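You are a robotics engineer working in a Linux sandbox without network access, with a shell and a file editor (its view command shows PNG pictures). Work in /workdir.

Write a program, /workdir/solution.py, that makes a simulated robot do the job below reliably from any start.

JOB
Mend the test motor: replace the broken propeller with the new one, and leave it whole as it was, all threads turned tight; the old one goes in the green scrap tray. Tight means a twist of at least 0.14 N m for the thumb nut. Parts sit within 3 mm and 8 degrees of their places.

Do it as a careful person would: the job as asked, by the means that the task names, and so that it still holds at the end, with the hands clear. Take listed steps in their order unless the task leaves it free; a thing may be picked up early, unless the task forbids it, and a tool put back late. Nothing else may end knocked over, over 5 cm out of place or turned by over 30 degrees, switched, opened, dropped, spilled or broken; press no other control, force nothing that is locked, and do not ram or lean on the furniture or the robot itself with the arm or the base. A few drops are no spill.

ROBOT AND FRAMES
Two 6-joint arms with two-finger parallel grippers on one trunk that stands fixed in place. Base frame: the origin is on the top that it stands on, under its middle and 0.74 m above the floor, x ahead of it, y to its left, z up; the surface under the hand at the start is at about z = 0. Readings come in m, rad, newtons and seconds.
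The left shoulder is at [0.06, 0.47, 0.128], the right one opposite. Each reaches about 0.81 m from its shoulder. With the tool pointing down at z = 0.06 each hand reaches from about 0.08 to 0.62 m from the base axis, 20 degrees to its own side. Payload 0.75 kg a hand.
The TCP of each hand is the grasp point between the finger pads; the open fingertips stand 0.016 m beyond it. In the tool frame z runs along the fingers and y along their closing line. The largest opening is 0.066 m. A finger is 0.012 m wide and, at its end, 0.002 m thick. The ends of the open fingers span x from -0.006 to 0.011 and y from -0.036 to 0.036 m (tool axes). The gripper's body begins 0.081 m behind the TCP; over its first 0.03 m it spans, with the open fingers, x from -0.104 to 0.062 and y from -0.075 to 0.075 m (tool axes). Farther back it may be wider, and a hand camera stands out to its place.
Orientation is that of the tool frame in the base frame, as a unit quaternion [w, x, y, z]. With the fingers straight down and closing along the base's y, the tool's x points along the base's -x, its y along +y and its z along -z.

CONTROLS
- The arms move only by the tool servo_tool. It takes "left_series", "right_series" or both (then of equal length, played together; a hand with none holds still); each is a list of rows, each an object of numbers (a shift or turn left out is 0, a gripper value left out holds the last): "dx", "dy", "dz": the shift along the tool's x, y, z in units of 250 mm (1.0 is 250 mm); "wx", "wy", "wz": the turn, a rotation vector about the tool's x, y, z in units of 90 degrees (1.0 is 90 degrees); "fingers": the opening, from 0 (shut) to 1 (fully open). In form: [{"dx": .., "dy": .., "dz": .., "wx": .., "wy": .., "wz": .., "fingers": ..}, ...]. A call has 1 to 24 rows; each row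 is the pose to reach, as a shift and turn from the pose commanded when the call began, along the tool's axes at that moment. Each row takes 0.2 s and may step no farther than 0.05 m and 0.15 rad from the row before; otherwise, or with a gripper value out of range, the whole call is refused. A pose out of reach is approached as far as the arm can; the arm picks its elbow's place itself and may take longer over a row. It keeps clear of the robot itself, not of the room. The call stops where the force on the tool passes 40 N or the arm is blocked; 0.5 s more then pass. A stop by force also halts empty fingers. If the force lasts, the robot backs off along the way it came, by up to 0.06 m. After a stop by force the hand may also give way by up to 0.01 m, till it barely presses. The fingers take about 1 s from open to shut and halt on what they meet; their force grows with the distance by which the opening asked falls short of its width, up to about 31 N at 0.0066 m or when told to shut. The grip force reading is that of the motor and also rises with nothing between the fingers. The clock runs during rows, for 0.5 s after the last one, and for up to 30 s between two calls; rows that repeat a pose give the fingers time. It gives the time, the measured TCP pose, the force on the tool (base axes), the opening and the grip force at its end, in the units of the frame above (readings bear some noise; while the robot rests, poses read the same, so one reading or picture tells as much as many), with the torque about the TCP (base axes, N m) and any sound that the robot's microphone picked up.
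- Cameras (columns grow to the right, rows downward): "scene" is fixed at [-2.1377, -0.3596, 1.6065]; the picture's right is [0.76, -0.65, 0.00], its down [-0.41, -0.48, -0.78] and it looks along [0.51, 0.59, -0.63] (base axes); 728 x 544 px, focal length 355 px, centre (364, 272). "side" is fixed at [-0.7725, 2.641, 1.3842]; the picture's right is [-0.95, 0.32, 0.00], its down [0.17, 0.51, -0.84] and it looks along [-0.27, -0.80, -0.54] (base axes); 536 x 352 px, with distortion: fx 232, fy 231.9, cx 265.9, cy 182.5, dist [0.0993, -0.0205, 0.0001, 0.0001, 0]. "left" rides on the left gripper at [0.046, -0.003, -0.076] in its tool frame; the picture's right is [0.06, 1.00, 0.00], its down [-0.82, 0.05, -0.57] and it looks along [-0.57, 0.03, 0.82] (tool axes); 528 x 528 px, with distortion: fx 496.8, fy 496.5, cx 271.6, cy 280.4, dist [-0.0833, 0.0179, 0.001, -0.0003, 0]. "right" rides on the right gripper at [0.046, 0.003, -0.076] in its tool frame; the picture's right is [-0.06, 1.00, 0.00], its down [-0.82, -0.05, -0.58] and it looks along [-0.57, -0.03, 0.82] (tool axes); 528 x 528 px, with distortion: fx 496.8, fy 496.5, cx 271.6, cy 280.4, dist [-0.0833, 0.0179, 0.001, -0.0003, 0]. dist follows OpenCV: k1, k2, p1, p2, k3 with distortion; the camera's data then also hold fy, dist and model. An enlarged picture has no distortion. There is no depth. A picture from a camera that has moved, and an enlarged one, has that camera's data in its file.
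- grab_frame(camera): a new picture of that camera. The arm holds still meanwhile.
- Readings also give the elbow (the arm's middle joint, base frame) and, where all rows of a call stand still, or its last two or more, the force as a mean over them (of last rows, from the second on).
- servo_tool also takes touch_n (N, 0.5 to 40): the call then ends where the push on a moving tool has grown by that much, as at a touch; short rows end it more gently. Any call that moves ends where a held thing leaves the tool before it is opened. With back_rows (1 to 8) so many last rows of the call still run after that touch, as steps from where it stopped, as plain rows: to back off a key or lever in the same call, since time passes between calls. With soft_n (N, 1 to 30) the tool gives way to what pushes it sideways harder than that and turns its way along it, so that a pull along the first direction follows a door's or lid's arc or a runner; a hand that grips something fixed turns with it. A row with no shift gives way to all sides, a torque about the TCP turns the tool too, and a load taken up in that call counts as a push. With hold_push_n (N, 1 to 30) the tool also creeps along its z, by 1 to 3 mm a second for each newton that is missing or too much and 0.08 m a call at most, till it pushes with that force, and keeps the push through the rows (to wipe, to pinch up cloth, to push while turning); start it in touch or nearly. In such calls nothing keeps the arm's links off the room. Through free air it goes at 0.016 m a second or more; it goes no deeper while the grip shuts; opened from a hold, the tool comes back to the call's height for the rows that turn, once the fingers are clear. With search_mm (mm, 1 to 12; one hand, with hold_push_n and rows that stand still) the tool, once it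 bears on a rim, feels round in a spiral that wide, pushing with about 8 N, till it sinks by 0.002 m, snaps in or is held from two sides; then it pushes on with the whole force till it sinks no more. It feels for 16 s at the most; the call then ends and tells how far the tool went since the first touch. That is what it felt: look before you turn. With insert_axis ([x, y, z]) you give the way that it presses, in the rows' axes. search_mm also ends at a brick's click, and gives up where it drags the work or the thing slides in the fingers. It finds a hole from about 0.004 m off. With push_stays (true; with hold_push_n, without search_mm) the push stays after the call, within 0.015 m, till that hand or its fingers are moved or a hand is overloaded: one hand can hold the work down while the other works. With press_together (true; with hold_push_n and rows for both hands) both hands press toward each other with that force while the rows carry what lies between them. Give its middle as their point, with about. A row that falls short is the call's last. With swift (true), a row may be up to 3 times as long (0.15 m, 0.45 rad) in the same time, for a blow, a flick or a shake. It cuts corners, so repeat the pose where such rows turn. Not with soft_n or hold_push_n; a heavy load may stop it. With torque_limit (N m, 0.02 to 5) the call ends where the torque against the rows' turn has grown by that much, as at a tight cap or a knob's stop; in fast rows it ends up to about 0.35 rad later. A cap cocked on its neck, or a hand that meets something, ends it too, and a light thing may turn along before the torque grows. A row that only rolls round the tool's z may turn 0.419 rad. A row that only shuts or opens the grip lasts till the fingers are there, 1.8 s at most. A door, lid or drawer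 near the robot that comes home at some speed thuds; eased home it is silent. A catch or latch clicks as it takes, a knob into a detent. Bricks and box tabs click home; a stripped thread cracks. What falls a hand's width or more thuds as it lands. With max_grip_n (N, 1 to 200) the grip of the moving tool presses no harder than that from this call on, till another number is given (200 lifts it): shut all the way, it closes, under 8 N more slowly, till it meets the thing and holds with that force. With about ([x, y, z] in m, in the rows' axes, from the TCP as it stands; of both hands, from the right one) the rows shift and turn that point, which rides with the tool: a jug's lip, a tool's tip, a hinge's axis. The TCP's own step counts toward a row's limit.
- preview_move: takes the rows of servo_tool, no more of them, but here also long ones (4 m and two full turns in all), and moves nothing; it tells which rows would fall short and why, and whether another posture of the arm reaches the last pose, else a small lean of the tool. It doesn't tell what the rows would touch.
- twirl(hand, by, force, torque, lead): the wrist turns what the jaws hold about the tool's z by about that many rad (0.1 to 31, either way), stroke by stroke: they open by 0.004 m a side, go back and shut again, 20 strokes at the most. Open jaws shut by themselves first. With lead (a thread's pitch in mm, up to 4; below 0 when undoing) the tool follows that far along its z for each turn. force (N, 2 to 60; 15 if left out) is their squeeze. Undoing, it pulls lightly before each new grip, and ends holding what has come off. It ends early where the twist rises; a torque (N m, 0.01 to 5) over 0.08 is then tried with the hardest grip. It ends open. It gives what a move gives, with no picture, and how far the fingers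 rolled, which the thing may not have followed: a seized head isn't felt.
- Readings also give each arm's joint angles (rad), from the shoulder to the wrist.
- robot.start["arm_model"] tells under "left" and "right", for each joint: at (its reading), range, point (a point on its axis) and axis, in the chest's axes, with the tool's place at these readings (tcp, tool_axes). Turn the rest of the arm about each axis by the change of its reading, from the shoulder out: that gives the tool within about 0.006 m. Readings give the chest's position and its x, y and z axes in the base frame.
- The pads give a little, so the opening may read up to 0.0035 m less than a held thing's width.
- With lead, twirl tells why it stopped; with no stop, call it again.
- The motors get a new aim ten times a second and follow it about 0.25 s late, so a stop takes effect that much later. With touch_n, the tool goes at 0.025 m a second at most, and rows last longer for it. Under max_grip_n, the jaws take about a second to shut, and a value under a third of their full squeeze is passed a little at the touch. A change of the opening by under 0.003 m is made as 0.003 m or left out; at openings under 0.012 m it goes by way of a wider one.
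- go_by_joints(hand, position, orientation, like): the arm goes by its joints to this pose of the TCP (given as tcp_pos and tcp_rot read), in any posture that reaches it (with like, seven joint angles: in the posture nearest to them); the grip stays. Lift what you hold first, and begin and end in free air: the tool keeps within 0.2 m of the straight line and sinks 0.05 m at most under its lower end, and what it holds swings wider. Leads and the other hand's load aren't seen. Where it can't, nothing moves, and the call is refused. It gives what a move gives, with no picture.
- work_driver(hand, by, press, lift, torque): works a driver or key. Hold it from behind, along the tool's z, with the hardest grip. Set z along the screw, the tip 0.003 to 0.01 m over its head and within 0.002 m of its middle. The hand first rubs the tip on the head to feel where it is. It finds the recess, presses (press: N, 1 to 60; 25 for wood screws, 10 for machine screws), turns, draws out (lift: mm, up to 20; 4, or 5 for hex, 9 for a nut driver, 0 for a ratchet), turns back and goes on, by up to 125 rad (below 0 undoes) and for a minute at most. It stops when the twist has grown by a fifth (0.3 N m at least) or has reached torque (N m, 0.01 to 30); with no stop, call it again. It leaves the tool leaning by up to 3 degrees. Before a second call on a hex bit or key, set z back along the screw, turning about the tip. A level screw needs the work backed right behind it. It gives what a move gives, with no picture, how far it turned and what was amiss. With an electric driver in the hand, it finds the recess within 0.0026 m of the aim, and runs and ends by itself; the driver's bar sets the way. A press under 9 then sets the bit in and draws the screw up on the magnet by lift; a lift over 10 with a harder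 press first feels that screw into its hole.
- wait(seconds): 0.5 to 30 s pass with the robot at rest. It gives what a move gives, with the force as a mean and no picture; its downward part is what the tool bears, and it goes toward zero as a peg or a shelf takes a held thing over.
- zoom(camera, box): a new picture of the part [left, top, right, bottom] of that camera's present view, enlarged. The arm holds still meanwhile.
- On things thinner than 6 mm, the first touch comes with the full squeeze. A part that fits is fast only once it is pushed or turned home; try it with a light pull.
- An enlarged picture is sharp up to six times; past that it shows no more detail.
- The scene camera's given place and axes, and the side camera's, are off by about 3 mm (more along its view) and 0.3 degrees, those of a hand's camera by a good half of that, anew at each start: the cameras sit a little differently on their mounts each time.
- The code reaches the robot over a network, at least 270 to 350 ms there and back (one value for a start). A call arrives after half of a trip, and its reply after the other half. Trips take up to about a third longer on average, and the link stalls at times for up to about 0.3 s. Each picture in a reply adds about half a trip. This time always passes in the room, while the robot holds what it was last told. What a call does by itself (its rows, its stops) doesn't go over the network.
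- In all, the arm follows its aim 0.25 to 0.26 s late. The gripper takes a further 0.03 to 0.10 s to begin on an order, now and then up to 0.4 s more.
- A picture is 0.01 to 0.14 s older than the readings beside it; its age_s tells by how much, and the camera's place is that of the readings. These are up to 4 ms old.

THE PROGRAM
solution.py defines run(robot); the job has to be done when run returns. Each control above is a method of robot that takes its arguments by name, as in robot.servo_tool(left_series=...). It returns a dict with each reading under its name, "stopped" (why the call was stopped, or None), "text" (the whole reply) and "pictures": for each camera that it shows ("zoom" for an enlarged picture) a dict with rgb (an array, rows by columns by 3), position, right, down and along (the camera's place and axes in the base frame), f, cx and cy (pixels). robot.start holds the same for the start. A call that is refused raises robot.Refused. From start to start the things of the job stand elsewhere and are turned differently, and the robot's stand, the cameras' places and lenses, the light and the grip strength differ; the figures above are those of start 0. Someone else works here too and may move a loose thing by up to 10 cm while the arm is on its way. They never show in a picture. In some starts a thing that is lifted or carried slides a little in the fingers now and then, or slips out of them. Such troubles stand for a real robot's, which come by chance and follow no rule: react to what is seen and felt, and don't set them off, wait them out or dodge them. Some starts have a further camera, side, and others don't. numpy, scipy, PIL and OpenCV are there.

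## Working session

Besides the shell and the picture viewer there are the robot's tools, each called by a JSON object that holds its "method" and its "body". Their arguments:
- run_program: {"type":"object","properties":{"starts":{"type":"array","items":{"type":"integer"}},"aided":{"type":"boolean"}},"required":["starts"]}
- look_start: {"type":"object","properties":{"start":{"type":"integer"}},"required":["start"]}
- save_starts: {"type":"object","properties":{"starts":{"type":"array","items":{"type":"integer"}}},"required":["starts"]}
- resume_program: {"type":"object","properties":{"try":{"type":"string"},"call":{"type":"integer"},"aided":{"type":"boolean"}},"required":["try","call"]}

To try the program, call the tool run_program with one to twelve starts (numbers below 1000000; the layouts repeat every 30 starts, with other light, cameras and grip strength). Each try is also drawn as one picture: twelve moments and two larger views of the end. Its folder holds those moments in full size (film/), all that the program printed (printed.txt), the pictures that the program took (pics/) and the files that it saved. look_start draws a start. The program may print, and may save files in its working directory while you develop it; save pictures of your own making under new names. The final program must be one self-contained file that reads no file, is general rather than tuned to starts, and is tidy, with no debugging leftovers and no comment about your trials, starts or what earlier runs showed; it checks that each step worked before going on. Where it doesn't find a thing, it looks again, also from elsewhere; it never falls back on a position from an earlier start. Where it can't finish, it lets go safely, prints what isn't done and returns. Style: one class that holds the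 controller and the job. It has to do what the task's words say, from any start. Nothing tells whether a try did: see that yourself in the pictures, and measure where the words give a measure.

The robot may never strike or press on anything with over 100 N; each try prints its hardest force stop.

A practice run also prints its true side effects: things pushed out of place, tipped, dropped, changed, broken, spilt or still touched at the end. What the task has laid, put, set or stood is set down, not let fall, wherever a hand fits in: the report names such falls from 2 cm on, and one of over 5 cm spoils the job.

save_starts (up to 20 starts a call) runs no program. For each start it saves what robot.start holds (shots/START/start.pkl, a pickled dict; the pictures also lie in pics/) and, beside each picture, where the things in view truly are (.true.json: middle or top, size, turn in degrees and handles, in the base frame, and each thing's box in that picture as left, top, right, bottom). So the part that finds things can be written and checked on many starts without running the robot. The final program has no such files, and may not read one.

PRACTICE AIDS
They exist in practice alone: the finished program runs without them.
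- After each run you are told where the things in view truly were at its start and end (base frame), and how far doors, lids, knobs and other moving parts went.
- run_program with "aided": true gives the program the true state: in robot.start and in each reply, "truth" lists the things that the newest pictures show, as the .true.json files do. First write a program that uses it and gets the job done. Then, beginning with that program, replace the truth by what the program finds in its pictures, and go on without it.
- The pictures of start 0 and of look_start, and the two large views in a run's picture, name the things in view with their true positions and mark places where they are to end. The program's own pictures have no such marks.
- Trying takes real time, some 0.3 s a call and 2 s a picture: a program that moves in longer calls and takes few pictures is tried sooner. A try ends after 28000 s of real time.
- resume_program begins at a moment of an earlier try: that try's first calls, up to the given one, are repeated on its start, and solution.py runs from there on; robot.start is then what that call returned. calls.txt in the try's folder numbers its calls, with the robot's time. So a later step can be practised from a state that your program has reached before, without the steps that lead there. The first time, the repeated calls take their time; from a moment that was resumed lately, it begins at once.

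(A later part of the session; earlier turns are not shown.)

{"method": "run_program", "body": {"starts": [2,4,5,6,7,9,10,11,12,13], "aided": true}}

```text
start 2: the program ran to its end; ended at 698 s after 311 calls; force stops 0; side effects: none; picture: runs/031_start2/film.png
truly, at the start (base frame, m): drive plate middle [0.39, -0.04, 0.111], turned -90.0 degrees; new propeller middle [0.251, -0.186, 0.03], turned -16.0 degrees; spinner cone middle [0.39, -0.04, 0.154], turned -90.0 degrees; broken propeller middle [0.39, -0.033, 0.119], turned -90.0 degrees; scrap top [0.35, 0.19, 0.004], turned -90.0 degrees; motor test stand middle [0.39, -0.04, 0.079], turned -90.0 degrees; peg block middle [0.251, -0.186, 0.016], turned -16.0 degrees; green scrap tray middle [0.35, 0.19, 0.018], turned -90.0 degrees; leaflet middle [0.59, -0.104, 0.133], turned -88.0 degrees; receiver pack middle [0.32, 0.36, 0.015], turned -86.0 degrees; radio receiver middle [0.44, 0.36, 0.01], turned -93.0 degrees
truly, at the end (base frame, m): new propeller middle [0.397, -0.049, 0.119], turned -99.0 degrees; spinner cone middle [0.397, -0.048, 0.154], turned -85.0 degrees; broken propeller middle [0.351, 0.203, 0.01], turned -1.0 degrees; scrap top [0.35, 0.19, 0.004], turned -90.0 degrees; peg block middle [0.25, -0.188, 0.016], turned -16.0 degrees; receiver pack middle [0.32, 0.36, 0.015], turned -86.0 degrees; clamp bar middle [0.26, 0.49, 0.022], turned -90.0 degrees; green scrap tray middle [0.35, 0.19, 0.018], turned -90.0 degrees; motor test stand middle [0.397, -0.048, 0.079], turned -98.0 degrees; radio receiver middle [0.44, 0.36, 0.01], turned -93.0 degrees; small parts board middle [0.26, 0.572, 0.012], turned -90.0 degrees; radio bay middle [0.42,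 0.57, 0.041], turned -90.0 degrees; leaflet middle [0.59, -0.104, 0.133], turned -88.0 degrees
The motor is mended.

start 4: the program ran to its end; ended at 630 s after 260 calls; force stops 0; side effects: none; picture: runs/031_start4/film.png
truly, at the start (base frame, m): drive plate middle [0.39, -0.04, 0.111], turned -90.0 degrees; new propeller middle [0.436, -0.25, 0.03], turned -17.0 degrees; spinner cone middle [0.39, -0.04, 0.154], turned -90.0 degrees; broken propeller middle [0.39, -0.033, 0.119], turned -90.0 degrees; scrap top [0.35, 0.19, 0.004], turned -90.0 degrees; green scrap tray middle [0.35, 0.19, 0.018], turned -90.0 degrees; motor test stand middle [0.39, -0.04, 0.079], turned -90.0 degrees; peg block middle [0.436, -0.25, 0.016], turned -17.0 degrees; receiver pack middle [0.32, 0.36, 0.015], turned -86.0 degrees; leaflet middle [0.636, 0.028, 0.133], turned -91.0 degrees
truly, at the end (base frame, m): new propeller middle [0.39, -0.041, 0.119], turned -91.0 degrees; thumb nut middle [0.19, -0.07, 0.006], turned 98.0 degrees; spinner cone middle [0.246, -0.064, 0.026], turned -90.0 degrees; broken propeller middle [0.343, 0.19, 0.01], turned 0.0 degrees; scrap top [0.35, 0.19, 0.004], turned -90.0 degrees; receiver pack middle [0.32, 0.36, 0.015], turned -86.0 degrees; green scrap tray middle [0.35, 0.19, 0.018], turned -90.0 degrees; motor test stand middle [0.391, -0.041, 0.079], turned -91.0 degrees; peg block middle [0.435, -0.251, 0.016], turned -17.0 degrees; small parts board middle [0.26, 0.572, 0.012], turned -90.0 degrees; radio bay middle [0.42, 0.57, 0.041], turned -90.0 degrees
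Trouble: the thumb nut is nowhere to be seen.
Trouble: the thumb nut is nowhere to be seen.
Trouble: the thumb nut is nowhere to be seen.
Trouble: the thumb nut is nowhere to be seen.
Trouble: the thumb nut is nowhere to be seen.
Not done: fitting the thumb nut, fitting the spinner cone.

start 5: the program ran to its end; ended at 782 s after 326 calls; force stops 0; side effects: none; picture: runs/031_start5/film.png
truly, at the start (base frame, m): drive plate middle [0.39, -0.04, 0.111], turned -90.0 degrees; new propeller middle [0.253, -0.251, 0.03], turned -2.0 degrees; spinner cone middle [0.39, -0.04, 0.154], turned -90.0 degrees; broken propeller middle [0.39, -0.033, 0.119], turned -90.0 degrees; scrap top [0.35, 0.19, 0.004], turned -90.0 degrees; peg block middle [0.253, -0.251, 0.016], turned -2.0 degrees; green scrap tray middle [0.35, 0.19, 0.018], turned -90.0 degrees; motor test stand middle [0.39, -0.04, 0.079], turned -90.0 degrees; receiver pack middle [0.32, 0.36, 0.015], turned -86.0 degrees; leaflet middle [0.614, -0.016, 0.133], turned -88.0 degrees; radio receiver middle [0.44, 0.36, 0.01], turned -93.0 degrees
truly, at the end (base frame, m): new propeller middle [0.39, -0.04, 0.119], turned -90.0 degrees; spinner cone middle [0.39, -0.04, 0.156], turned -89.0 degrees; broken propeller middle [0.346, 0.193, 0.01], turned 0.0 degrees; scrap top [0.35, 0.19, 0.004], turned -90.0 degrees; peg block middle [0.253, -0.252, 0.016], turned -2.0 degrees; receiver pack middle [0.32, 0.36, 0.015], turned -86.0 degrees; clamp bar middle [0.26, 0.49, 0.022], turned -90.0 degrees; green scrap tray middle [0.35, 0.19, 0.018], turned -90.0 degrees; motor test stand middle [0.39, -0.04, 0.079], turned -90.0 degrees; radio receiver middle [0.44, 0.36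, 0.01], turned -93.0 degrees; small parts board middle [0.26, 0.573, 0.012], turned -90.0 degrees; radio bay middle [0.42, 0.57, 0.041], turned -90.0 degrees
Trouble: the thumb nut is nowhere to be seen.
Trouble: the thumb nut is nowhere to be seen.
Trouble: the thumb nut is nowhere to be seen.
Trouble: the right hand cannot reach [ 0.4  -0.04  0.19].
Trouble: the right hand cannot reach [ 0.4  -0.04  0.19].
Trouble: the right hand cannot reach [ 0.4  -0.04  0.19].
Trouble: the right hand cannot reach [ 0.4  -0.04  0.19].
Trouble: the right hand cannot reach [ 0.4  -0.04  0.19].
Not done: fitting the spinner cone.

start 6: the program ran to its end; ended at 91 s after 58 calls; force stops 0; side effects: none; picture: runs/031_start6/film.png
truly, at the start (base frame, m): new propeller middle [0.3, -0.197, 0.03], turned 11.0 degrees; spinner cone middle [0.39, -0.04, 0.154], turned -90.0 degrees; broken propeller middle [0.39, -0.033, 0.119], turned -90.0 degrees; scrap top [0.35, 0.19, 0.004], turned -90.0 degrees; peg block middle [0.3, -0.197, 0.016], turned 11.0 degrees; green scrap tray middle [0.35, 0.19, 0.018], turned -90.0 degrees; motor test stand middle [0.39, -0.04, 0.079], turned -90.0 degrees; receiver pack middle [0.32, 0.36, 0.015], turned -86.0 degrees; leaflet middle [0.635, -0.051, 0.133], turned -92.0 degrees; radio receiver middle [0.44, 0.36, 0.01], turned -93.0 degrees
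truly, at the end (base frame, m): new propeller middle [0.3, -0.197, 0.03], turned 11.0 degrees; spinner cone middle [0.243, -0.058, 0.026], turned -91.0 degrees; broken propeller middle [0.361, -0.02, 0.119], turned -68.0 degrees; scrap top [0.35, 0.19, 0.004], turned -90.0 degrees; peg block middle [0.3, -0.197, 0.016], turned 11.0 degrees; receiver pack middle [0.32, 0.36, 0.015], turned -86.0 degrees; clamp bar middle [0.26, 0.49, 0.022], turned -90.0 degrees; motor test stand middle [0.363, -0.026, 0.079], turned -67.0 degrees; green scrap tray middle [0.35, 0.19, 0.018], turned -90.0 degrees; radio receiver middle [0.44, 0.36, 0.01], turned -93.0 degrees; small parts board middle [0.26, 0.573, 0.012], turned -90.0 degrees; radio bay middle [0.42, 0.57, 0.041], turned -90.0 degrees
Trouble: the test stand is not clearly seen.
Trouble: the test stand is not clearly seen.
Trouble: the test stand is not clearly seen.
Trouble: the test stand is not clearly seen.
Trouble: the test stand is not clearly seen.
Not done: taking off the thumb nut, taking off the washer, taking off the broken propeller, scrapping the broken propeller, fitting the new propeller, fitting the washer, fitting the thumb nut, fitting the spinner cone.

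start 7: the program ran to its end; ended at 109 s after 59 calls; force stops 0; side effects: ms spinner is still touched; ms nut is still touched; picture: runs/031_start7/film.png
truly, at the start (base frame, m): drive plate middle [0.39, -0.04, 0.111], turned -90.0 degrees; new propeller middle [0.322, -0.276, 0.03], turned 24.0 degrees; spinner cone middle [0.39, -0.04, 0.154], turned -90.0 degrees; broken propeller middle [0.39, -0.033, 0.119], turned -90.0 degrees; scrap top [0.35, 0.19, 0.004], turned -90.0 degrees; peg block middle [0.322, -0.276, 0.016], turned 24.0 degrees; green scrap tray middle [0.35, 0.19, 0.018], turned -90.0 degrees; motor test stand middle [0.39, -0.04, 0.079], turned -90.0 degrees; receiver pack middle [0.32, 0.36, 0.015], turned -86.0 degrees; leaflet middle [0.622, -0.069, 0.133], turned -94.0 degrees; radio receiver middle [0.44, 0.36, 0.01], turned -93.0 degrees
truly, at the end (base frame, m): new propeller middle [0.322, -0.276, 0.03], turned 24.0 degrees; spinner cone middle [0.243, -0.059, 0.052], turned -90.0 degrees; broken propeller middle [0.342, -0.024, 0.119], turned -56.0 degrees; scrap top [0.35, 0.19, 0.004], turned -90.0 degrees; motor test stand middle [0.346, -0.03, 0.079], turned -61.0 degrees; peg block middle [0.322, -0.276, 0.016], turned 24.0 degrees; green scrap tray middle [0.35, 0.19, 0.018], turned -90.0 degrees; receiver pack middle [0.32, 0.36, 0.015], turned -86.0 degrees; clamp bar middle [0.26, 0.49, 0.022], turned -90.0 degrees; radio receiver middle [0.44, 0.36, 0.01], turned -93.0 degrees; small parts board middle [0.26, 0.572, 0.012], turned -90.0 degrees; leaflet middle [0.622, -0.069, 0.133], turned -94.0 degrees; radio bay middle [0.42, 0.57, 0.041], turned -90.0 degrees
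Trouble: the right hand fell short of [ 0.25 -0.07  0.03].
Trouble: the right hand fell short of [ 0.25 -0.07  0.03].
Trouble: the right hand fell short of [ 0.25 -0.07  0.03].
Trouble: the right hand fell short of [ 0.25 -0.07  0.03].
Trouble: the right hand fell short of [ 0.25 -0.07  0.03].
Not done: taking off the spinner cone, taking off the thumb nut, taking off the washer, taking off the broken propeller, scrapping the broken propeller, fitting the new propeller, fitting the washer, fitting the thumb nut, fitting the spinner cone.
The hands are not clear: the right hand fell short of [ 0.25 -0.07  0.03].

start 9: the program ran to its end; ended at 607 s after 287 calls; force stops 0; side effects: none; picture: runs/031_start9/film.png
truly, at the start (base frame, m): drive plate middle [0.39, -0.04, 0.111], turned -90.0 degrees; new propeller middle [0.34, -0.258, 0.03], turned 3.0 degrees; spinner cone middle [0.39, -0.04, 0.154], turned -90.0 degrees; broken propeller middle [0.39, -0.033, 0.119], turned -90.0 degrees; scrap top [0.35, 0.19, 0.004], turned -90.0 degrees; peg block middle [0.34, -0.258, 0.016], turned 3.0 degrees; green scrap tray middle [0.35, 0.19, 0.018], turned -90.0 degrees; motor test stand middle [0.39, -0.04, 0.079], turned -90.0 degrees; receiver pack middle [0.32, 0.36, 0.015], turned -86.0 degrees; leaflet middle [0.611, -0.052, 0.133], turned -90.0 degrees; radio receiver middle [0.44, 0.36, 0.01], turned -93.0 degrees
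truly, at the end (base frame, m): drive plate middle [0.39, -0.04, 0.111], turned -90.0 degrees; new propeller middle [0.39, -0.04, 0.119], turned -90.0 degrees; spinner cone middle [0.39, -0.04, 0.154], turned -89.0 degrees; broken propeller middle [0.344, 0.192, 0.01], turned 0.0 degrees; scrap top [0.35, 0.19, 0.004], turned -90.0 degrees; receiver pack middle [0.32, 0.36, 0.015], turned -86.0 degrees; peg block middle [0.34, -0.258, 0.016], turned 3.0 degrees; clamp bar middle [0.26, 0.49, 0.022], turned -90.0 degrees; green scrap tray middle [0.35, 0.19, 0.018], turned -90.0 degrees; motor test stand middle [0.39, -0.04, 0.079], turned -90.0 degrees; receiver crystal middle [0.26, 0.542, 0.02], turned -90.0 degrees; radio receiver middle [0.44, 0.36, 0.01], turned -93.0 degrees; servo arm middle [0.26, 0.585, 0.025], turned -90.0 degrees; small parts board middle [0.26, 0.572, 0.012], turned -90.0 degrees; radio bay middle [0.42, 0.57, 0.041], turned -90.0 degrees; leaflet middle [0.611, -0.052, 0.133], turned -90.0 degrees
The motor is mended.

start 10: the program ran to its end; ended at 586 s after 283 calls; force stops 0; side effects: none; picture: runs/031_start10/film.png
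truly, at the start (base frame, m): new propeller middle [0.374, -0.3, 0.03], turned 7.0 degrees; spinner cone middle [0.39, -0.04, 0.154], turned -90.0 degrees; broken propeller middle [0.39, -0.033, 0.119], turned -90.0 degrees; scrap top [0.35, 0.19, 0.004], turned -90.0 degrees; green scrap tray middle [0.35, 0.19, 0.018], turned -90.0 degrees; peg block middle [0.374, -0.3, 0.016], turned 7.0 degrees; motor test stand middle [0.39, -0.04, 0.079], turned -90.0 degrees; receiver pack middle [0.32, 0.36, 0.015], turned -86.0 degrees; radio receiver middle [0.44, 0.36, 0.01], turned -93.0 degrees; leaflet middle [0.624, -0.029, 0.133], turned -89.0 degrees
truly, at the end (base frame, m): new propeller middle [0.39, -0.04, 0.119], turned -90.0 degrees; spinner cone middle [0.39, -0.04, 0.154], turned -89.0 degrees; broken propeller middle [0.348, 0.195, 0.01], turned 1.0 degrees; scrap top [0.35, 0.19, 0.004], turned -90.0 degrees; receiver pack middle [0.32, 0.36, 0.015], turned -86.0 degrees; clamp bar middle [0.26, 0.49, 0.022], turned -90.0 degrees; peg block middle [0.373, -0.301, 0.016], turned 7.0 degrees; green scrap tray middle [0.35, 0.19, 0.018], turned -90.0 degrees; motor test stand middle [0.39, -0.04, 0.079], turned -90.0 degrees; radio receiver middle [0.44, 0.36, 0.01], turned -93.0 degrees; small parts board middle [0.26, 0.573, 0.012], turned -90.0 degrees; radio bay middle [0.42, 0.57, 0.041], turned -90.0 degrees
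The motor is mended.

start 11: the program ran to its end; ended at 557 s after 215 calls; force stops 0; side effects: none; picture: runs/031_start11/film.png
truly, at the start (base frame, m): drive plate middle [0.34, -0.09, 0.111], turned -90.0 degrees; new propeller middle [0.317, -0.211, 0.03], turned -4.0 degrees; spinner cone middle [0.34, -0.09, 0.154], turned -90.0 degrees; broken propeller middle [0.34, -0.083, 0.119], turned -90.0 degrees; scrap top [0.3, 0.14, 0.004], turned -90.0 degrees; peg block middle [0.317, -0.211, 0.016], turned -4.0 degrees; green scrap tray middle [0.3, 0.14, 0.018], turned -90.0 degrees; motor test stand middle [0.34, -0.09, 0.079], turned -90.0 degrees; leaflet middle [0.575, -0.118, 0.133], turned -88.0 degrees; receiver pack middle [0.27, 0.31, 0.015], turned -86.0 degrees; radio receiver middle [0.39, 0.31, 0.01], turned -93.0 degrees
truly, at the end (base frame, m): drive plate middle [0.34, -0.09, 0.111], turned -88.0 degrees; new propeller middle [0.34, -0.09, 0.119], turned -88.0 degrees; spinner cone middle [0.183, -0.109, 0.026], turned -90.0 degrees; broken propeller middle [0.301, 0.159, 0.01], turned 1.0 degrees; scrap top [0.3, 0.144, 0.004], turned -90.0 degrees; receiver pack middle [0.27, 0.31, 0.015], turned -86.0 degrees; peg block middle [0.316, -0.213, 0.016], turned -4.0 degrees; clamp bar middle [0.21, 0.44, 0.022], turned -90.0 degrees; motor test stand middle [0.34, -0.09, 0.079], turned -90.0 degrees; radio receiver middle [0.39, 0.31, 0.01], turned -93.0 degrees; small parts board middle [0.21, 0.523, 0.012], turned -90.0 degrees; green scrap tray middle [0.3, 0.144, 0.018], turned -90.0 degrees; radio bay middle [0.37, 0.52, 0.041], turned -90.0 degrees; leaflet middle [0.575, -0.118, 0.133], turned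 -88.0 degrees; leaflet middle [0.583, 0.52, 0.133], turned -90.0 degrees
Trouble: the right hand met something on its way.
Trouble: the right hand met something on its way.
Trouble: the right hand met something on its way.
Trouble: the right hand met something on its way.
Trouble: the right hand met something on its way.
Not done: fitting the washer, fitting the thumb nut, fitting the spinner cone.

start 12: the program ran to its end; ended at 742 s after 285 calls; force stops 0; side effects: none; picture: runs/031_start12/film.png
truly, at the start (base frame, m): drive plate middle [0.39, -0.04, 0.111], turned -90.0 degrees; new propeller middle [0.275, -0.222, 0.03], turned -13.0 degrees; spinner cone middle [0.39, -0.04, 0.154], turned -90.0 degrees; broken propeller middle [0.39, -0.033, 0.119], turned -90.0 degrees; scrap top [0.35, 0.19, 0.004], turned -90.0 degrees; peg block middle [0.275, -0.222, 0.016], turned -13.0 degrees; motor test stand middle [0.39, -0.04, 0.079], turned -90.0 degrees; green scrap tray middle [0.35, 0.19, 0.018], turned -90.0 degrees; leaflet middle [0.607, -0.117, 0.133], turned -85.0 degrees; receiver pack middle [0.32, 0.36, 0.015], turned -86.0 degrees; radio receiver middle [0.44, 0.36, 0.01], turned -93.0 degrees
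truly, at the end (base frame, m): new propeller middle [0.39, -0.041, 0.119], turned -91.0 degrees; spinner cone middle [0.243, -0.06, 0.026], turned -90.0 degrees; broken propeller middle [0.342, 0.191, 0.01], turned 0.0 degrees; scrap top [0.35, 0.19, 0.004], turned -90.0 degrees; peg block middle [0.275, -0.223, 0.016], turned -13.0 degrees; receiver pack middle [0.32, 0.36, 0.015], turned -86.0 degrees; clamp bar middle [0.26, 0.49, 0.022], turned -90.0 degrees; motor test stand middle [0.39, -0.041, 0.079], turned -90.0 degrees; green scrap tray middle [0.35, 0.19, 0.018], turned -90.0 degrees; radio receiver middle [0.44, 0.36, 0.01], turned -93.0 degrees; small parts board middle [0.26, 0.572, 0.012], turned -90.0 degrees; radio bay middle [0.42, 0.57, 0.041], turned -90.0 degrees; leaflet middle [0.607, -0.117, 0.133], turned -85.0 degrees
Trouble: the scrap tray is nowhere to be seen.
Trouble: the right hand met something on its way.
Trouble: the right hand met something on its way.
Trouble: the right hand met something on its way.
Trouble: the right hand met something on its way.
Trouble: the right hand met something on its way.
Not done: fitting the washer, fitting the thumb nut, fitting the spinner cone.

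start 13: the program ran to its end; ended at 637 s after 285 calls; force stops 0; side effects: none; picture: runs/031_start13/film.png
truly, at the start (base frame, m): drive plate middle [0.39, -0.04, 0.111], turned -90.0 degrees; new propeller middle [0.336, -0.294, 0.03], turned -22.0 degrees; spinner cone middle [0.39, -0.04, 0.154], turned -90.0 degrees; broken propeller middle [0.39, -0.033, 0.119], turned -90.0 degrees; scrap top [0.35, 0.19, 0.004], turned -90.0 degrees; motor test stand middle [0.39, -0.04, 0.079], turned -90.0 degrees; green scrap tray middle [0.35, 0.19, 0.018], turned -90.0 degrees; peg block middle [0.336, -0.294, 0.016], turned -22.0 degrees; receiver pack middle [0.32, 0.36, 0.015], turned -86.0 degrees; leaflet middle [0.601, -0.15, 0.133], turned -83.0 degrees; radio receiver middle [0.44, 0.36, 0.01], turned -93.0 degrees
truly, at the end (base frame, m): new propeller middle [0.392, -0.042, 0.119], turned -93.0 degrees; spinner cone middle [0.392, -0.042, 0.154], turned -87.0 degrees; broken propeller middle [0.347, 0.198, 0.01], turned 1.0 degrees; scrap top [0.35, 0.19, 0.004], turned -90.0 degrees; receiver pack middle [0.32, 0.36, 0.015], turned -86.0 degrees; peg block middle [0.335, -0.296, 0.016], turned -22.0 degrees; clamp bar middle [0.26, 0.49, 0.022], turned -90.0 degrees; green scrap tray middle [0.35, 0.19, 0.018], turned -90.0 degrees; motor test stand middle [0.392, -0.042, 0.079], turned -92.0 degrees; radio receiver middle [0.44, 0.36, 0.01], turned -93.0 degrees; small parts board middle [0.26, 0.573, 0.012], turned -90.0 degrees; radio bay middle [0.42, 0.57, 0.041], turned -90.0 degrees; leaflet middle [0.601, -0.15, 0.133], turned -83.0 degrees
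Trouble: the right hand met something on its way.
The motor is mended.
```

```bash
cd /workdir; ls; wc -l src/*; ls runs | tail -30; cat sh.sh mk.sh
```

```text
an1.py
an2.py
an3.py
an4.py
ba0.py
ba1.py
ba2.py
ba3.py
col.py
crop.py
e1.py
e2.py
e3.py
full.py
kin.py
lay.py
lib0.py
mk.sh
mont.py
off.py
pics
plot.py
runs
sh.sh
shots
showlog.py
solution.py
src
src_bak1
start0
sub.py
t1.py
t2.py
t3.py
t4.py
t5.py
t6.py
tab.py
tmp_a.py
v
vis.py
x1.py
x10.py
x11.py
x12.py
x13.py
x2.py
x3.py
x4.py
x5.py
x6.py
x7.py
x8.py
x9.py
  133 src/00_head.py
  221 src/10_arm.py
  270 src/20_see.py
  148 src/30_parts.py
  174 src/40_bench.py
  190 src/50_shaft.py
  142 src/60_job.py
   70 src/90_dev.py
 1348 total
020_start0
021_start0
022_start0
023_start0
024_start0
025_start0
026_start0
027_start0
027_start1
027_start8
028_start0
028_start1
028_start8
029_start1
030_start0
030_start16
030_start2
030_start3
030_start4
030_start5
031_start10
031_start11
031_start12
031_start13
031_start2
031_start4
031_start5
031_start6
031_start7
031_start9
#!/bin/bash
# compact view of a run's print-out
f=$(ls -d runs/$1* | head -1)/trace.txt
sed -e 's/stopped in row \([0-9]*\) ([a-z]* hand): /STOP\1 /' -e 's/ F=\[[^]]*\]//' -e "s/'insert_axis': \[[^]]*\], *//" -e 's/ q=\[[^]]*\]//' -e 's/ gf=[0-9.]*//' -e 's/  */ /g' $f | cut -c1-${2:-160}
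#!/bin/bash
cat src/[0-7]*.py src/90_dev.py "$@" > solution.py
```

```bash
cd /workdir; cat src/00_head.py src/10_arm.py
```

```text
"""Replace the broken propeller of the test motor.

The stack on the shaft is, from below: drive plate, propeller, washer, thumb
nut, spinner cone. The right hand takes it apart and builds it up again; the
left hand carries the old propeller to the scrap tray.

The arms' readings are off by millimetres and degrees, so every fine step is
guided by the hand's camera: an edge model of the test stand gives the hand's
true pose, and edge models of the parts give their places on the bench and in
the fingers. A pose is a pair (position, rotation matrix). Positions are in the
base frame, anchored at the stand.
"""
import cv2
import numpy as np
from scipy.spatial.transform import Rotation

UP = np.array([0.0, 0.0, 1.0])
DOWN = np.diag([-1.0, 1.0, -1.0])           # fingers down, closing along y
JOINTS = [0, 1, 3, 4, 5, 6]                 # the six live joints of the readings
PLAY = np.array([4.5, 9, 7, 1.5, 2, 5]) * 1e-3   # rad by which friction makes a joint trail
UPPER_ARM, WALL = 0.3, 0.55                 # a wall runs this far to the right of the test stand
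SWING = 1.31                                # a shoulder turned farther inward brings the arm to the mast
FULL_GAP = 0.066
TIP = 0.016                                 # fingertips beyond the TCP

# The camera on the right hand (the left one is its mirror image) and the
# outline of the open fingers, in the tool frame.
CAMERA_AT = np.array([0.0464, 0.0028, -0.0755])
CAMERA_AXES = np.array([[-0.0598, 0.9982, 0.0], [-0.8167, -0.0489, -0.575], [-0.5739, -0.0344, 0.8182]])
FINGER_LINES = np.array([
    [8.5, -32.8, 16, -2.0, -32.8, 16], [-1.4, -33, 16, -7.7, -33, -20], [8.65, -35, 16, 11.1, -50, -4],
    [8.5, 32.5, 16, -2.0, 32.5, 16], [-2.1, 33, 16, -7.8, 33, -20], [8.65, 35, 16, 10.95, 50, -4],
]).reshape(6, 2, 3) * 1e-3

# The stand, about the foot of its shaft: (half x, half y, bottom, top, bevel).
BASE = (0.0552, 0.0703, 0.0017, 0.018, 0.0025)
FLANGE = (0.028, 0.028, 0.0603, 0.0639, 0.0008)
BELL_R, BELL_LOW, BELL_HIGH = 0.021, 0.0722, 0.096
PLATE_R, PLATE_LOW, PLATE_HIGH = 0.0211, 0.108, 0.113
SHAFT_R, SHAFT_TOP = 0.004, 0.157
CONE_SEAT = 0.129
CONE_Z = np.array([0, 6, 11, 17, 23, 29, 35, 40, 45, 48, 51]) * 1e-3
CONE_R = np.array([21, 21.05, 21, 20.7, 19.9, 18.2, 15.8, 13.3, 10, 7.3, 3.8]) * 1e-3

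GREY, PLAIN, ORANGE, RED, BLUE, YELLOW = range(6)   # channels for edges; PLAIN is grey without light lettering
DISC = cv2.getStructuringElement(cv2.MORPH_ELLIPSE, (11, 11))

# The parts. A part's frame stands in the middle of its foot; a propeller's blades lie along its x.
RADIUS = {"cone": 0.021, "nut": 0.0132, "washer": 0.0129, "old": 0.0119, "new": 0.0119}
HEIGHT = {"cone": 0.052, "nut": 0.012, "washer": 0.007, "old": 0.012, "new": 0.012}
SEAT = {"cone": CONE_SEAT, "nut": 0.132, "washer": 0.125, "old": PLATE_HIGH, "new": PLATE_HIGH}
CHANNEL = {"cone": RED, "nut": YELLOW, "washer": BLUE, "old": ORANGE, "new": ORANGE}
TITLE = {"cone": "spinner cone", "nut": "thumb nut", "washer": "washer",
         "old": "broken propeller", "new": "new propeller"}
PROPELLERS = ("old", "new")
BORE_R, BLADE, NECK = 0.0044, 0.115, 0.003
BLADE_ROOT = np.array([                     # along a blade: radius, half width, height of the upper edge
    [16, 23, 30, 37, 44, 51, 58, 65], [7, 8.2, 9.3, 10, 10.5, 11, 11.3, 11.1], [10.3, 10.4, 10.4, 9.8, 9.1, 8.3, 7.9, 7.7],
]) * 1e-3
PEG_LEVEL = 0.024                           # the new propeller's foot on its block
TRAY = np.array([0.28, 0.11, 0.035])

GRIP = (np.array([0.0025, 0, 0.0182]), DOWN)    # a part in the fingers: the tips end just above its foot
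NUT_GRIP = (np.array([0, 0, 0.0195]), DOWN)     # the nut on the axis that the wrist rolls about
CARRY = 0.19                                # TCP height at which a held part clears the shaft
PITCH, THREAD = 0.00125, 0.008              # of the nut: its lead, and its way from loose to home
TWIST = 0.2                                 # N m with which the nut is tightened
SWEEP = 2.8                                 # the wrist rolls this far to either side

# The map of the bench: the x and y of its cells.
CELL = 0.0015
BENCH = np.stack(np.meshgrid(np.arange(0.03, 0.62, CELL), np.arange(-0.62, 0.5, CELL), indexing="ij"), -1)


def turn(vector):
    return Rotation.from_rotvec(vector).as_matrix()


def turn_of(matrix):
    return Rotation.from_matrix(matrix).as_rotvec()


def unit(v):
    return v / (np.linalg.norm(v, axis=-1, keepdims=True) + 1e-12)


def square_up(matrix):
    u, _, vt = np.linalg.svd(np.asarray(matrix, float))
    return u @ vt


def upright(yaw):
    """Fingers straight down, turned by yaw about the vertical."""
    return turn(UP * yaw) @ DOWN


def yaw_of(axes):
    """The hand's turn about the vertical, in the range through which its wrist rolls."""
    return (np.arctan2(-axes[0, 1], axes[1, 1]) + 2.3) % (2 * np.pi) - 2.3


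def raised(pose, by):
    return pose[0] + UP * by, pose[1]


def chain(a, b):
    return a[0] + a[1] @ b[0], a[1] @ b[1]


def invert(a):
    return -a[1].T @ a[0], a[1].T


def nudge(pose, step, pivot):
    """The pose shifted by step[:3] and turned by step[3:] about the pivot."""
    r = turn(step[3:])
    return r @ (pose[0] - pivot) + pivot + step[:3], r @ pose[1]


def gap_between(a, b):
    """The shift and turn that lead from pose a to pose b."""
    return np.r_[b[0] - a[0], turn_of(b[1] @ a[1].T)]


def ring(radius, z, n=24):
    a = np.arange(n) * 2 * np.pi / n
    return np.c_[radius * np.cos(a), radius * np.sin(a), np.full(n, z)]


def corners(hx, hy, low, high):
    return np.array([[a * hx, b * hy, z] for a in (-1, 1) for b in (-1, 1) for z in (low, high)])


class MotorRepair:
    """The controller of both arms and the job itself."""

    def __init__(self, robot):
        self.robot = robot
        self.now = dict(robot.start)
        self.chest = np.array(self.now["chest position"], float)
        self.model = self.now["arm_model"]
        self.play, self.given_mount, self.mount = {}, {}, {}
        self.error, self.doubt, self.rest = {}, {}, {}
        for hand, side in (("right", 1), ("left", -1)):
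            self.play[hand] = np.zeros(6)
            self.given_mount[hand] = chain(invert(self.read_pose(hand)),
                                           self.camera_pose(self.now["pictures"][hand]))
            axes = CAMERA_AXES * np.outer([side, 1, 1], [1, side, 1])
            self.mount[hand] = (CAMERA_AT * [1, side, 1], square_up(axes.T))
            # The error of the readings: six joint offsets and a shift, and what these leave over.
            self.error[hand] = np.zeros(9)
            self.doubt[hand] = np.diag([0.01, 0.01, 0.012, 0.04, 0.04, 0.04, 0.004, 0.004, 0.004]) ** 2
            self.rest[hand] = np.zeros(6)
        self.stand = None
        self.on_shaft = ["old", "washer", "nut", "cone"]
        self.held = {"right": None, "left": None}   # the part in each hand
        self.grip = {}                              # its pose in the tool frame
        self.place = {}                             # where each loose thing was last
        self.taken = np.zeros(BENCH.shape[:2], bool)
        self.calibrated = set()
        self.snapped = False                        # whether the cone's catch has been heard

    # ------------------------------------------------------------------ kinematics

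    def forward(self, hand, q):
        """The TCP's pose at these joint angles, and its Jacobian."""
        m = self.model[hand]
        rot, shift, axes, points = np.eye(3), self.chest, [], []
        for angle, j in zip(q, JOINTS):
            axis, point = unit(np.array(m["axis"][j])), np.array(m["point"][j])
            axes.append(rot @ axis)
            points.append(rot @ point + shift)
            step = cv2.Rodrigues(axis * (angle - m["at"][j]))[0]
            shift, rot = shift + rot @ (point - step @ point), rot @ step
        tcp = rot @ m["tcp"] + shift
        jacobian = np.vstack([np.cross(axes, tcp - np.array(points)).T, np.array(axes).T])
        return (tcp, rot @ square_up(np.array(m["tool_axes"]).T)), jacobian

    def inverse(self, hand, pose, q):
        """The joint angles near q that come nearest to the pose, and by how much they miss it."""
        weight = np.array([1, 1, 1, 0.2, 0.2, 0.2])
        limits = np.array(self.model[hand]["range"])[JOINTS] + [0.03, -0.03]
        limits[0, 1], limits[2, 0] = SWING, 0.2     # the elbow is never quite straight
        for _ in range(30):
            reached, jacobian = self.forward(hand, q)
            miss = gap_between(reached, pose) * weight
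            if np.linalg.norm(miss) < 2e-5:
                break
            jacobian = jacobian * weight[:, None]
            step = np.linalg.solve(jacobian.T @ jacobian + 1e-6 * np.eye(6), jacobian.T @ miss)
            q = np.clip(q + step / max(1, np.abs(step).max() / 0.3), *limits.T)
        return q, np.linalg.norm(miss)

    def read_joints(self, hand):
        return np.array(self.now[hand + "_joint angles"], float)[JOINTS]

    def read_pose(self, hand):
        """The pose as read; the joints give its turn more finely than the quaternion does."""
        return np.array(self.now[hand + "_tcp_pos"], float), self.forward(hand, self.read_joints(hand))[0][1]

    def joints(self, hand):
        return self.inverse(hand, self.read_pose(hand), self.read_joints(hand))[0]

    def gap(self, hand):
        return self.now[hand + "_finger_gap"]

    def error_basis(self, hand, q):
        return np.c_[self.forward(hand, q)[1], np.eye(6)[:, :3]]

    def corrected(self, hand, pose, q):
        """Where the hand truly is when it reads this pose."""
        return nudge(pose, self.error_basis(hand, q) @ self.error[hand] + self.rest[hand], pose[0])

    def pose(self, hand):
        return self.corrected(hand, self.read_pose(hand), self.read_joints(hand))

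    def learn_error(self, hand, read, true):
        """Take in one measurement of the true pose (a Kalman step)."""
        basis, seen = self.error_basis(hand, self.read_joints(hand)), gap_between(read, true)
        noise = np.diag([0.0015] * 3 + [0.006] * 3) ** 2
        doubt = self.doubt[hand]
        gain = doubt @ basis.T @ np.linalg.inv(basis @ doubt @ basis.T + noise)
        self.error[hand] = self.error[hand] + gain @ (seen - basis @ self.error[hand])
        self.doubt[hand] = doubt - gain @ basis @ doubt + np.diag([0.001] * 6 + [0.0005] * 3) ** 2
        self.rest[hand] = seen - basis @ self.error[hand]

    def joints_for(self, hand, pose, q):
        """The joint readings at which the hand truly has this pose, and by how much it is out of reach."""
        for _ in range(2):
            error = self.error_basis(hand, q) @ self.error[hand] + self.rest[hand]
            q, miss = self.inverse(hand, nudge(pose, -error, pose[0]), q)
        elbow = self.model[hand]["point"][1][1] + UPPER_ARM * np.sin(q[0]) * np.sin(q[1])
        return q, miss if self.stand is None else max(miss, self.stand[1] - WALL + 0.048 - elbow)

    def reaches(self, hand, pose):
        ahead, aside = np.abs(pose[0] - self.model[hand]["point"][0])[:2]
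        if np.arctan2(aside, ahead) > SWING + 0.03:
            return False
        q = self.read_joints(hand)
        q[5] += yaw_of(self.pose(hand)[1]) - yaw_of(pose[1])
        q, miss = self.joints_for(hand, pose, q)
        return miss < 1e-4 and q[2] > 0.3

    # ---------------------------------------------------------------------- motion

    def call(self, name, **arguments):
        reply = getattr(self.robot, name)(**arguments)
        self.now.update(reply)
        self.snapped |= "heard: snap" in reply["text"]
        return reply

    @staticmethod
    def row(pose):
        shift, spin = pose[0] / 0.25, turn_of(pose[1]) / (np.pi / 2)
        return dict(zip(("dx", "dy", "dz", "wx", "wy", "wz"), map(float, np.r_[shift, spin])))

    def follow(self, hand, path, gap=None, **options):
        """Run through joint angles, leading each joint by the play that its friction takes up."""
        q, play = self.joints(hand), self.play[hand]
        begin, rows = invert(self.forward(hand, q + play)[0]), []
        for goal in path:
            share = np.clip(np.abs(goal - q) / (0.15 * PLAY) - 0.4, 0, 1)
            play, q = play + (np.sign(goal - q) * PLAY - play) * share, goal
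            rows.append(self.row(chain(begin, self.forward(hand, q + play)[0])))
        if gap is not None:
            rows = [dict(row, fingers=float(np.clip(gap / FULL_GAP, 0, 1))) for row in rows]
        stopped = self.call("servo_tool", **{hand + "_series": rows}, **options)["stopped"]
        self.play[hand] = np.zeros(6) if stopped else play
        return stopped

    def line(self, hand, poses, speed):
        """Joint angles, one set a row, along straight lines through the true poses."""
        q, here, path = self.joints(hand), self.pose(hand), []
        for there in poses:
            step = gap_between(here, there)
            count = int(max(np.linalg.norm(step[:3]) / (0.2 * speed), np.linalg.norm(step[3:]) / 0.12)) + 1
            for k in range(1, count + 1):
                q, miss = self.joints_for(hand, nudge(here, step * k / count, here[0]), q)
                path.append(q)
            if miss > 0.004:
                raise RuntimeError(f"the {hand} hand cannot reach {np.round(there[0], 3)}")
            here = there
        return path

    def move(self, hand, *poses, speed=0.14, gap=None):
        """Go through free air."""
        for ways in (poses, poses[-1:]):
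            path = self.line(hand, ways, speed)
            for first in range(0, len(path), 24):
                if self.follow(hand, path[first:first + 24], gap):
                    raise RuntimeError(f"the {hand} hand met something on its way")
            if np.linalg.norm(self.pose(hand)[0] - poses[-1][0]) < 0.013:
                return
        raise RuntimeError(f"the {hand} hand fell short of {np.round(poses[-1][0], 3)}")

    def highest(self, hand, place, axes):
        """The pose at this place, or as little below it as is within reach and clear of the stand; else None."""
        near = self.stand is not None and np.hypot(*(place - self.stand)[:2]) < 0.145
        for z in np.arange(place[2], CARRY - 0.012 if near else 0.1, -0.005):
            if self.reaches(hand, (np.r_[place[:2], z], axes)):
                return np.r_[place[:2], z], axes
        return None

    def rise(self, hand):
        """Go straight up, to the carrying height or as near to it as the arm reaches."""
        place, axes = self.pose(hand)
        pose = self.highest(hand, np.r_[place[:2], CARRY], upright(yaw_of(axes)))
        if pose and pose[0][2] > place[2] + 0.01:
            self.move(hand, pose, speed=0.06)

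    def travel(self, hand, goal, gap=None):
        """Go to a pose by way of the carrying height."""
        here, ways = self.pose(hand), []
        for share in np.linspace(0, 1, 5):
            place = here[0] + (goal[0] - here[0]) * share
            yaw = yaw_of(here[1]) + (yaw_of(goal[1]) - yaw_of(here[1])) * share
            ways.append(self.highest(hand, np.r_[place[:2], max(place[2], CARRY)], upright(yaw)))
        self.move(hand, *filter(None, ways), goal, gap=gap)

    def settle(self, hand, pose, sideways=0.001, upward=0.0015, lean=0.035, tries=8):
        """Work the hand up to a pose close by. Elbow and wrist do the fine part: they have little friction."""
        for attempt in range(tries + 1):
            miss = gap_between(self.pose(hand), pose)
            tilted = np.hypot(*miss[3:5]) > lean
            if np.hypot(*miss[:2]) < sideways and abs(miss[2]) < upward and abs(miss[5]) < 0.02 and not tilted:
                return True
            if attempt == tries:
                return False
            miss[2] *= abs(miss[2]) > upward
            if tilted or np.hypot(*miss[:2]) > 0.004 or abs(miss[2]) > 0.008:
                path = self.line(hand, [(self.pose(hand)[0] + miss[:3], pose[1])], 0.05)
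            else:
                q = self.joints(hand)
                q[2:] += 0.7 * np.linalg.solve(self.forward(hand, q)[1][[0, 1, 2, 5], 2:], miss[[0, 1, 2, 5]])
                path = [q]
            self.follow(hand, path + path[-1:])

    def shift(self, hand, steps, **options):
        """Rows along the base's axes from the pose commanded last, for moves in touch."""
        axes = self.read_pose(hand)[1]
        rows = [self.row((axes.T @ step, np.eye(3))) for step in steps]
        before = self.joints(hand)
        reply = self.call("servo_tool", **{hand + "_series": rows}, **options)
        moved = self.joints(hand) - before
        self.play[hand] = np.where(np.abs(moved) > 0.004, np.sign(moved) * PLAY, self.play[hand])
        if reply["stopped"]:
            self.play[hand] = np.zeros(6)
        return reply["stopped"]

    def set_gap(self, hand, gap, **options):
        row = {"fingers": float(np.clip(gap / FULL_GAP, 0, 1))}
        self.call("servo_tool", **{hand + "_series": [row, row]}, **options)
        return self.gap(hand)
```

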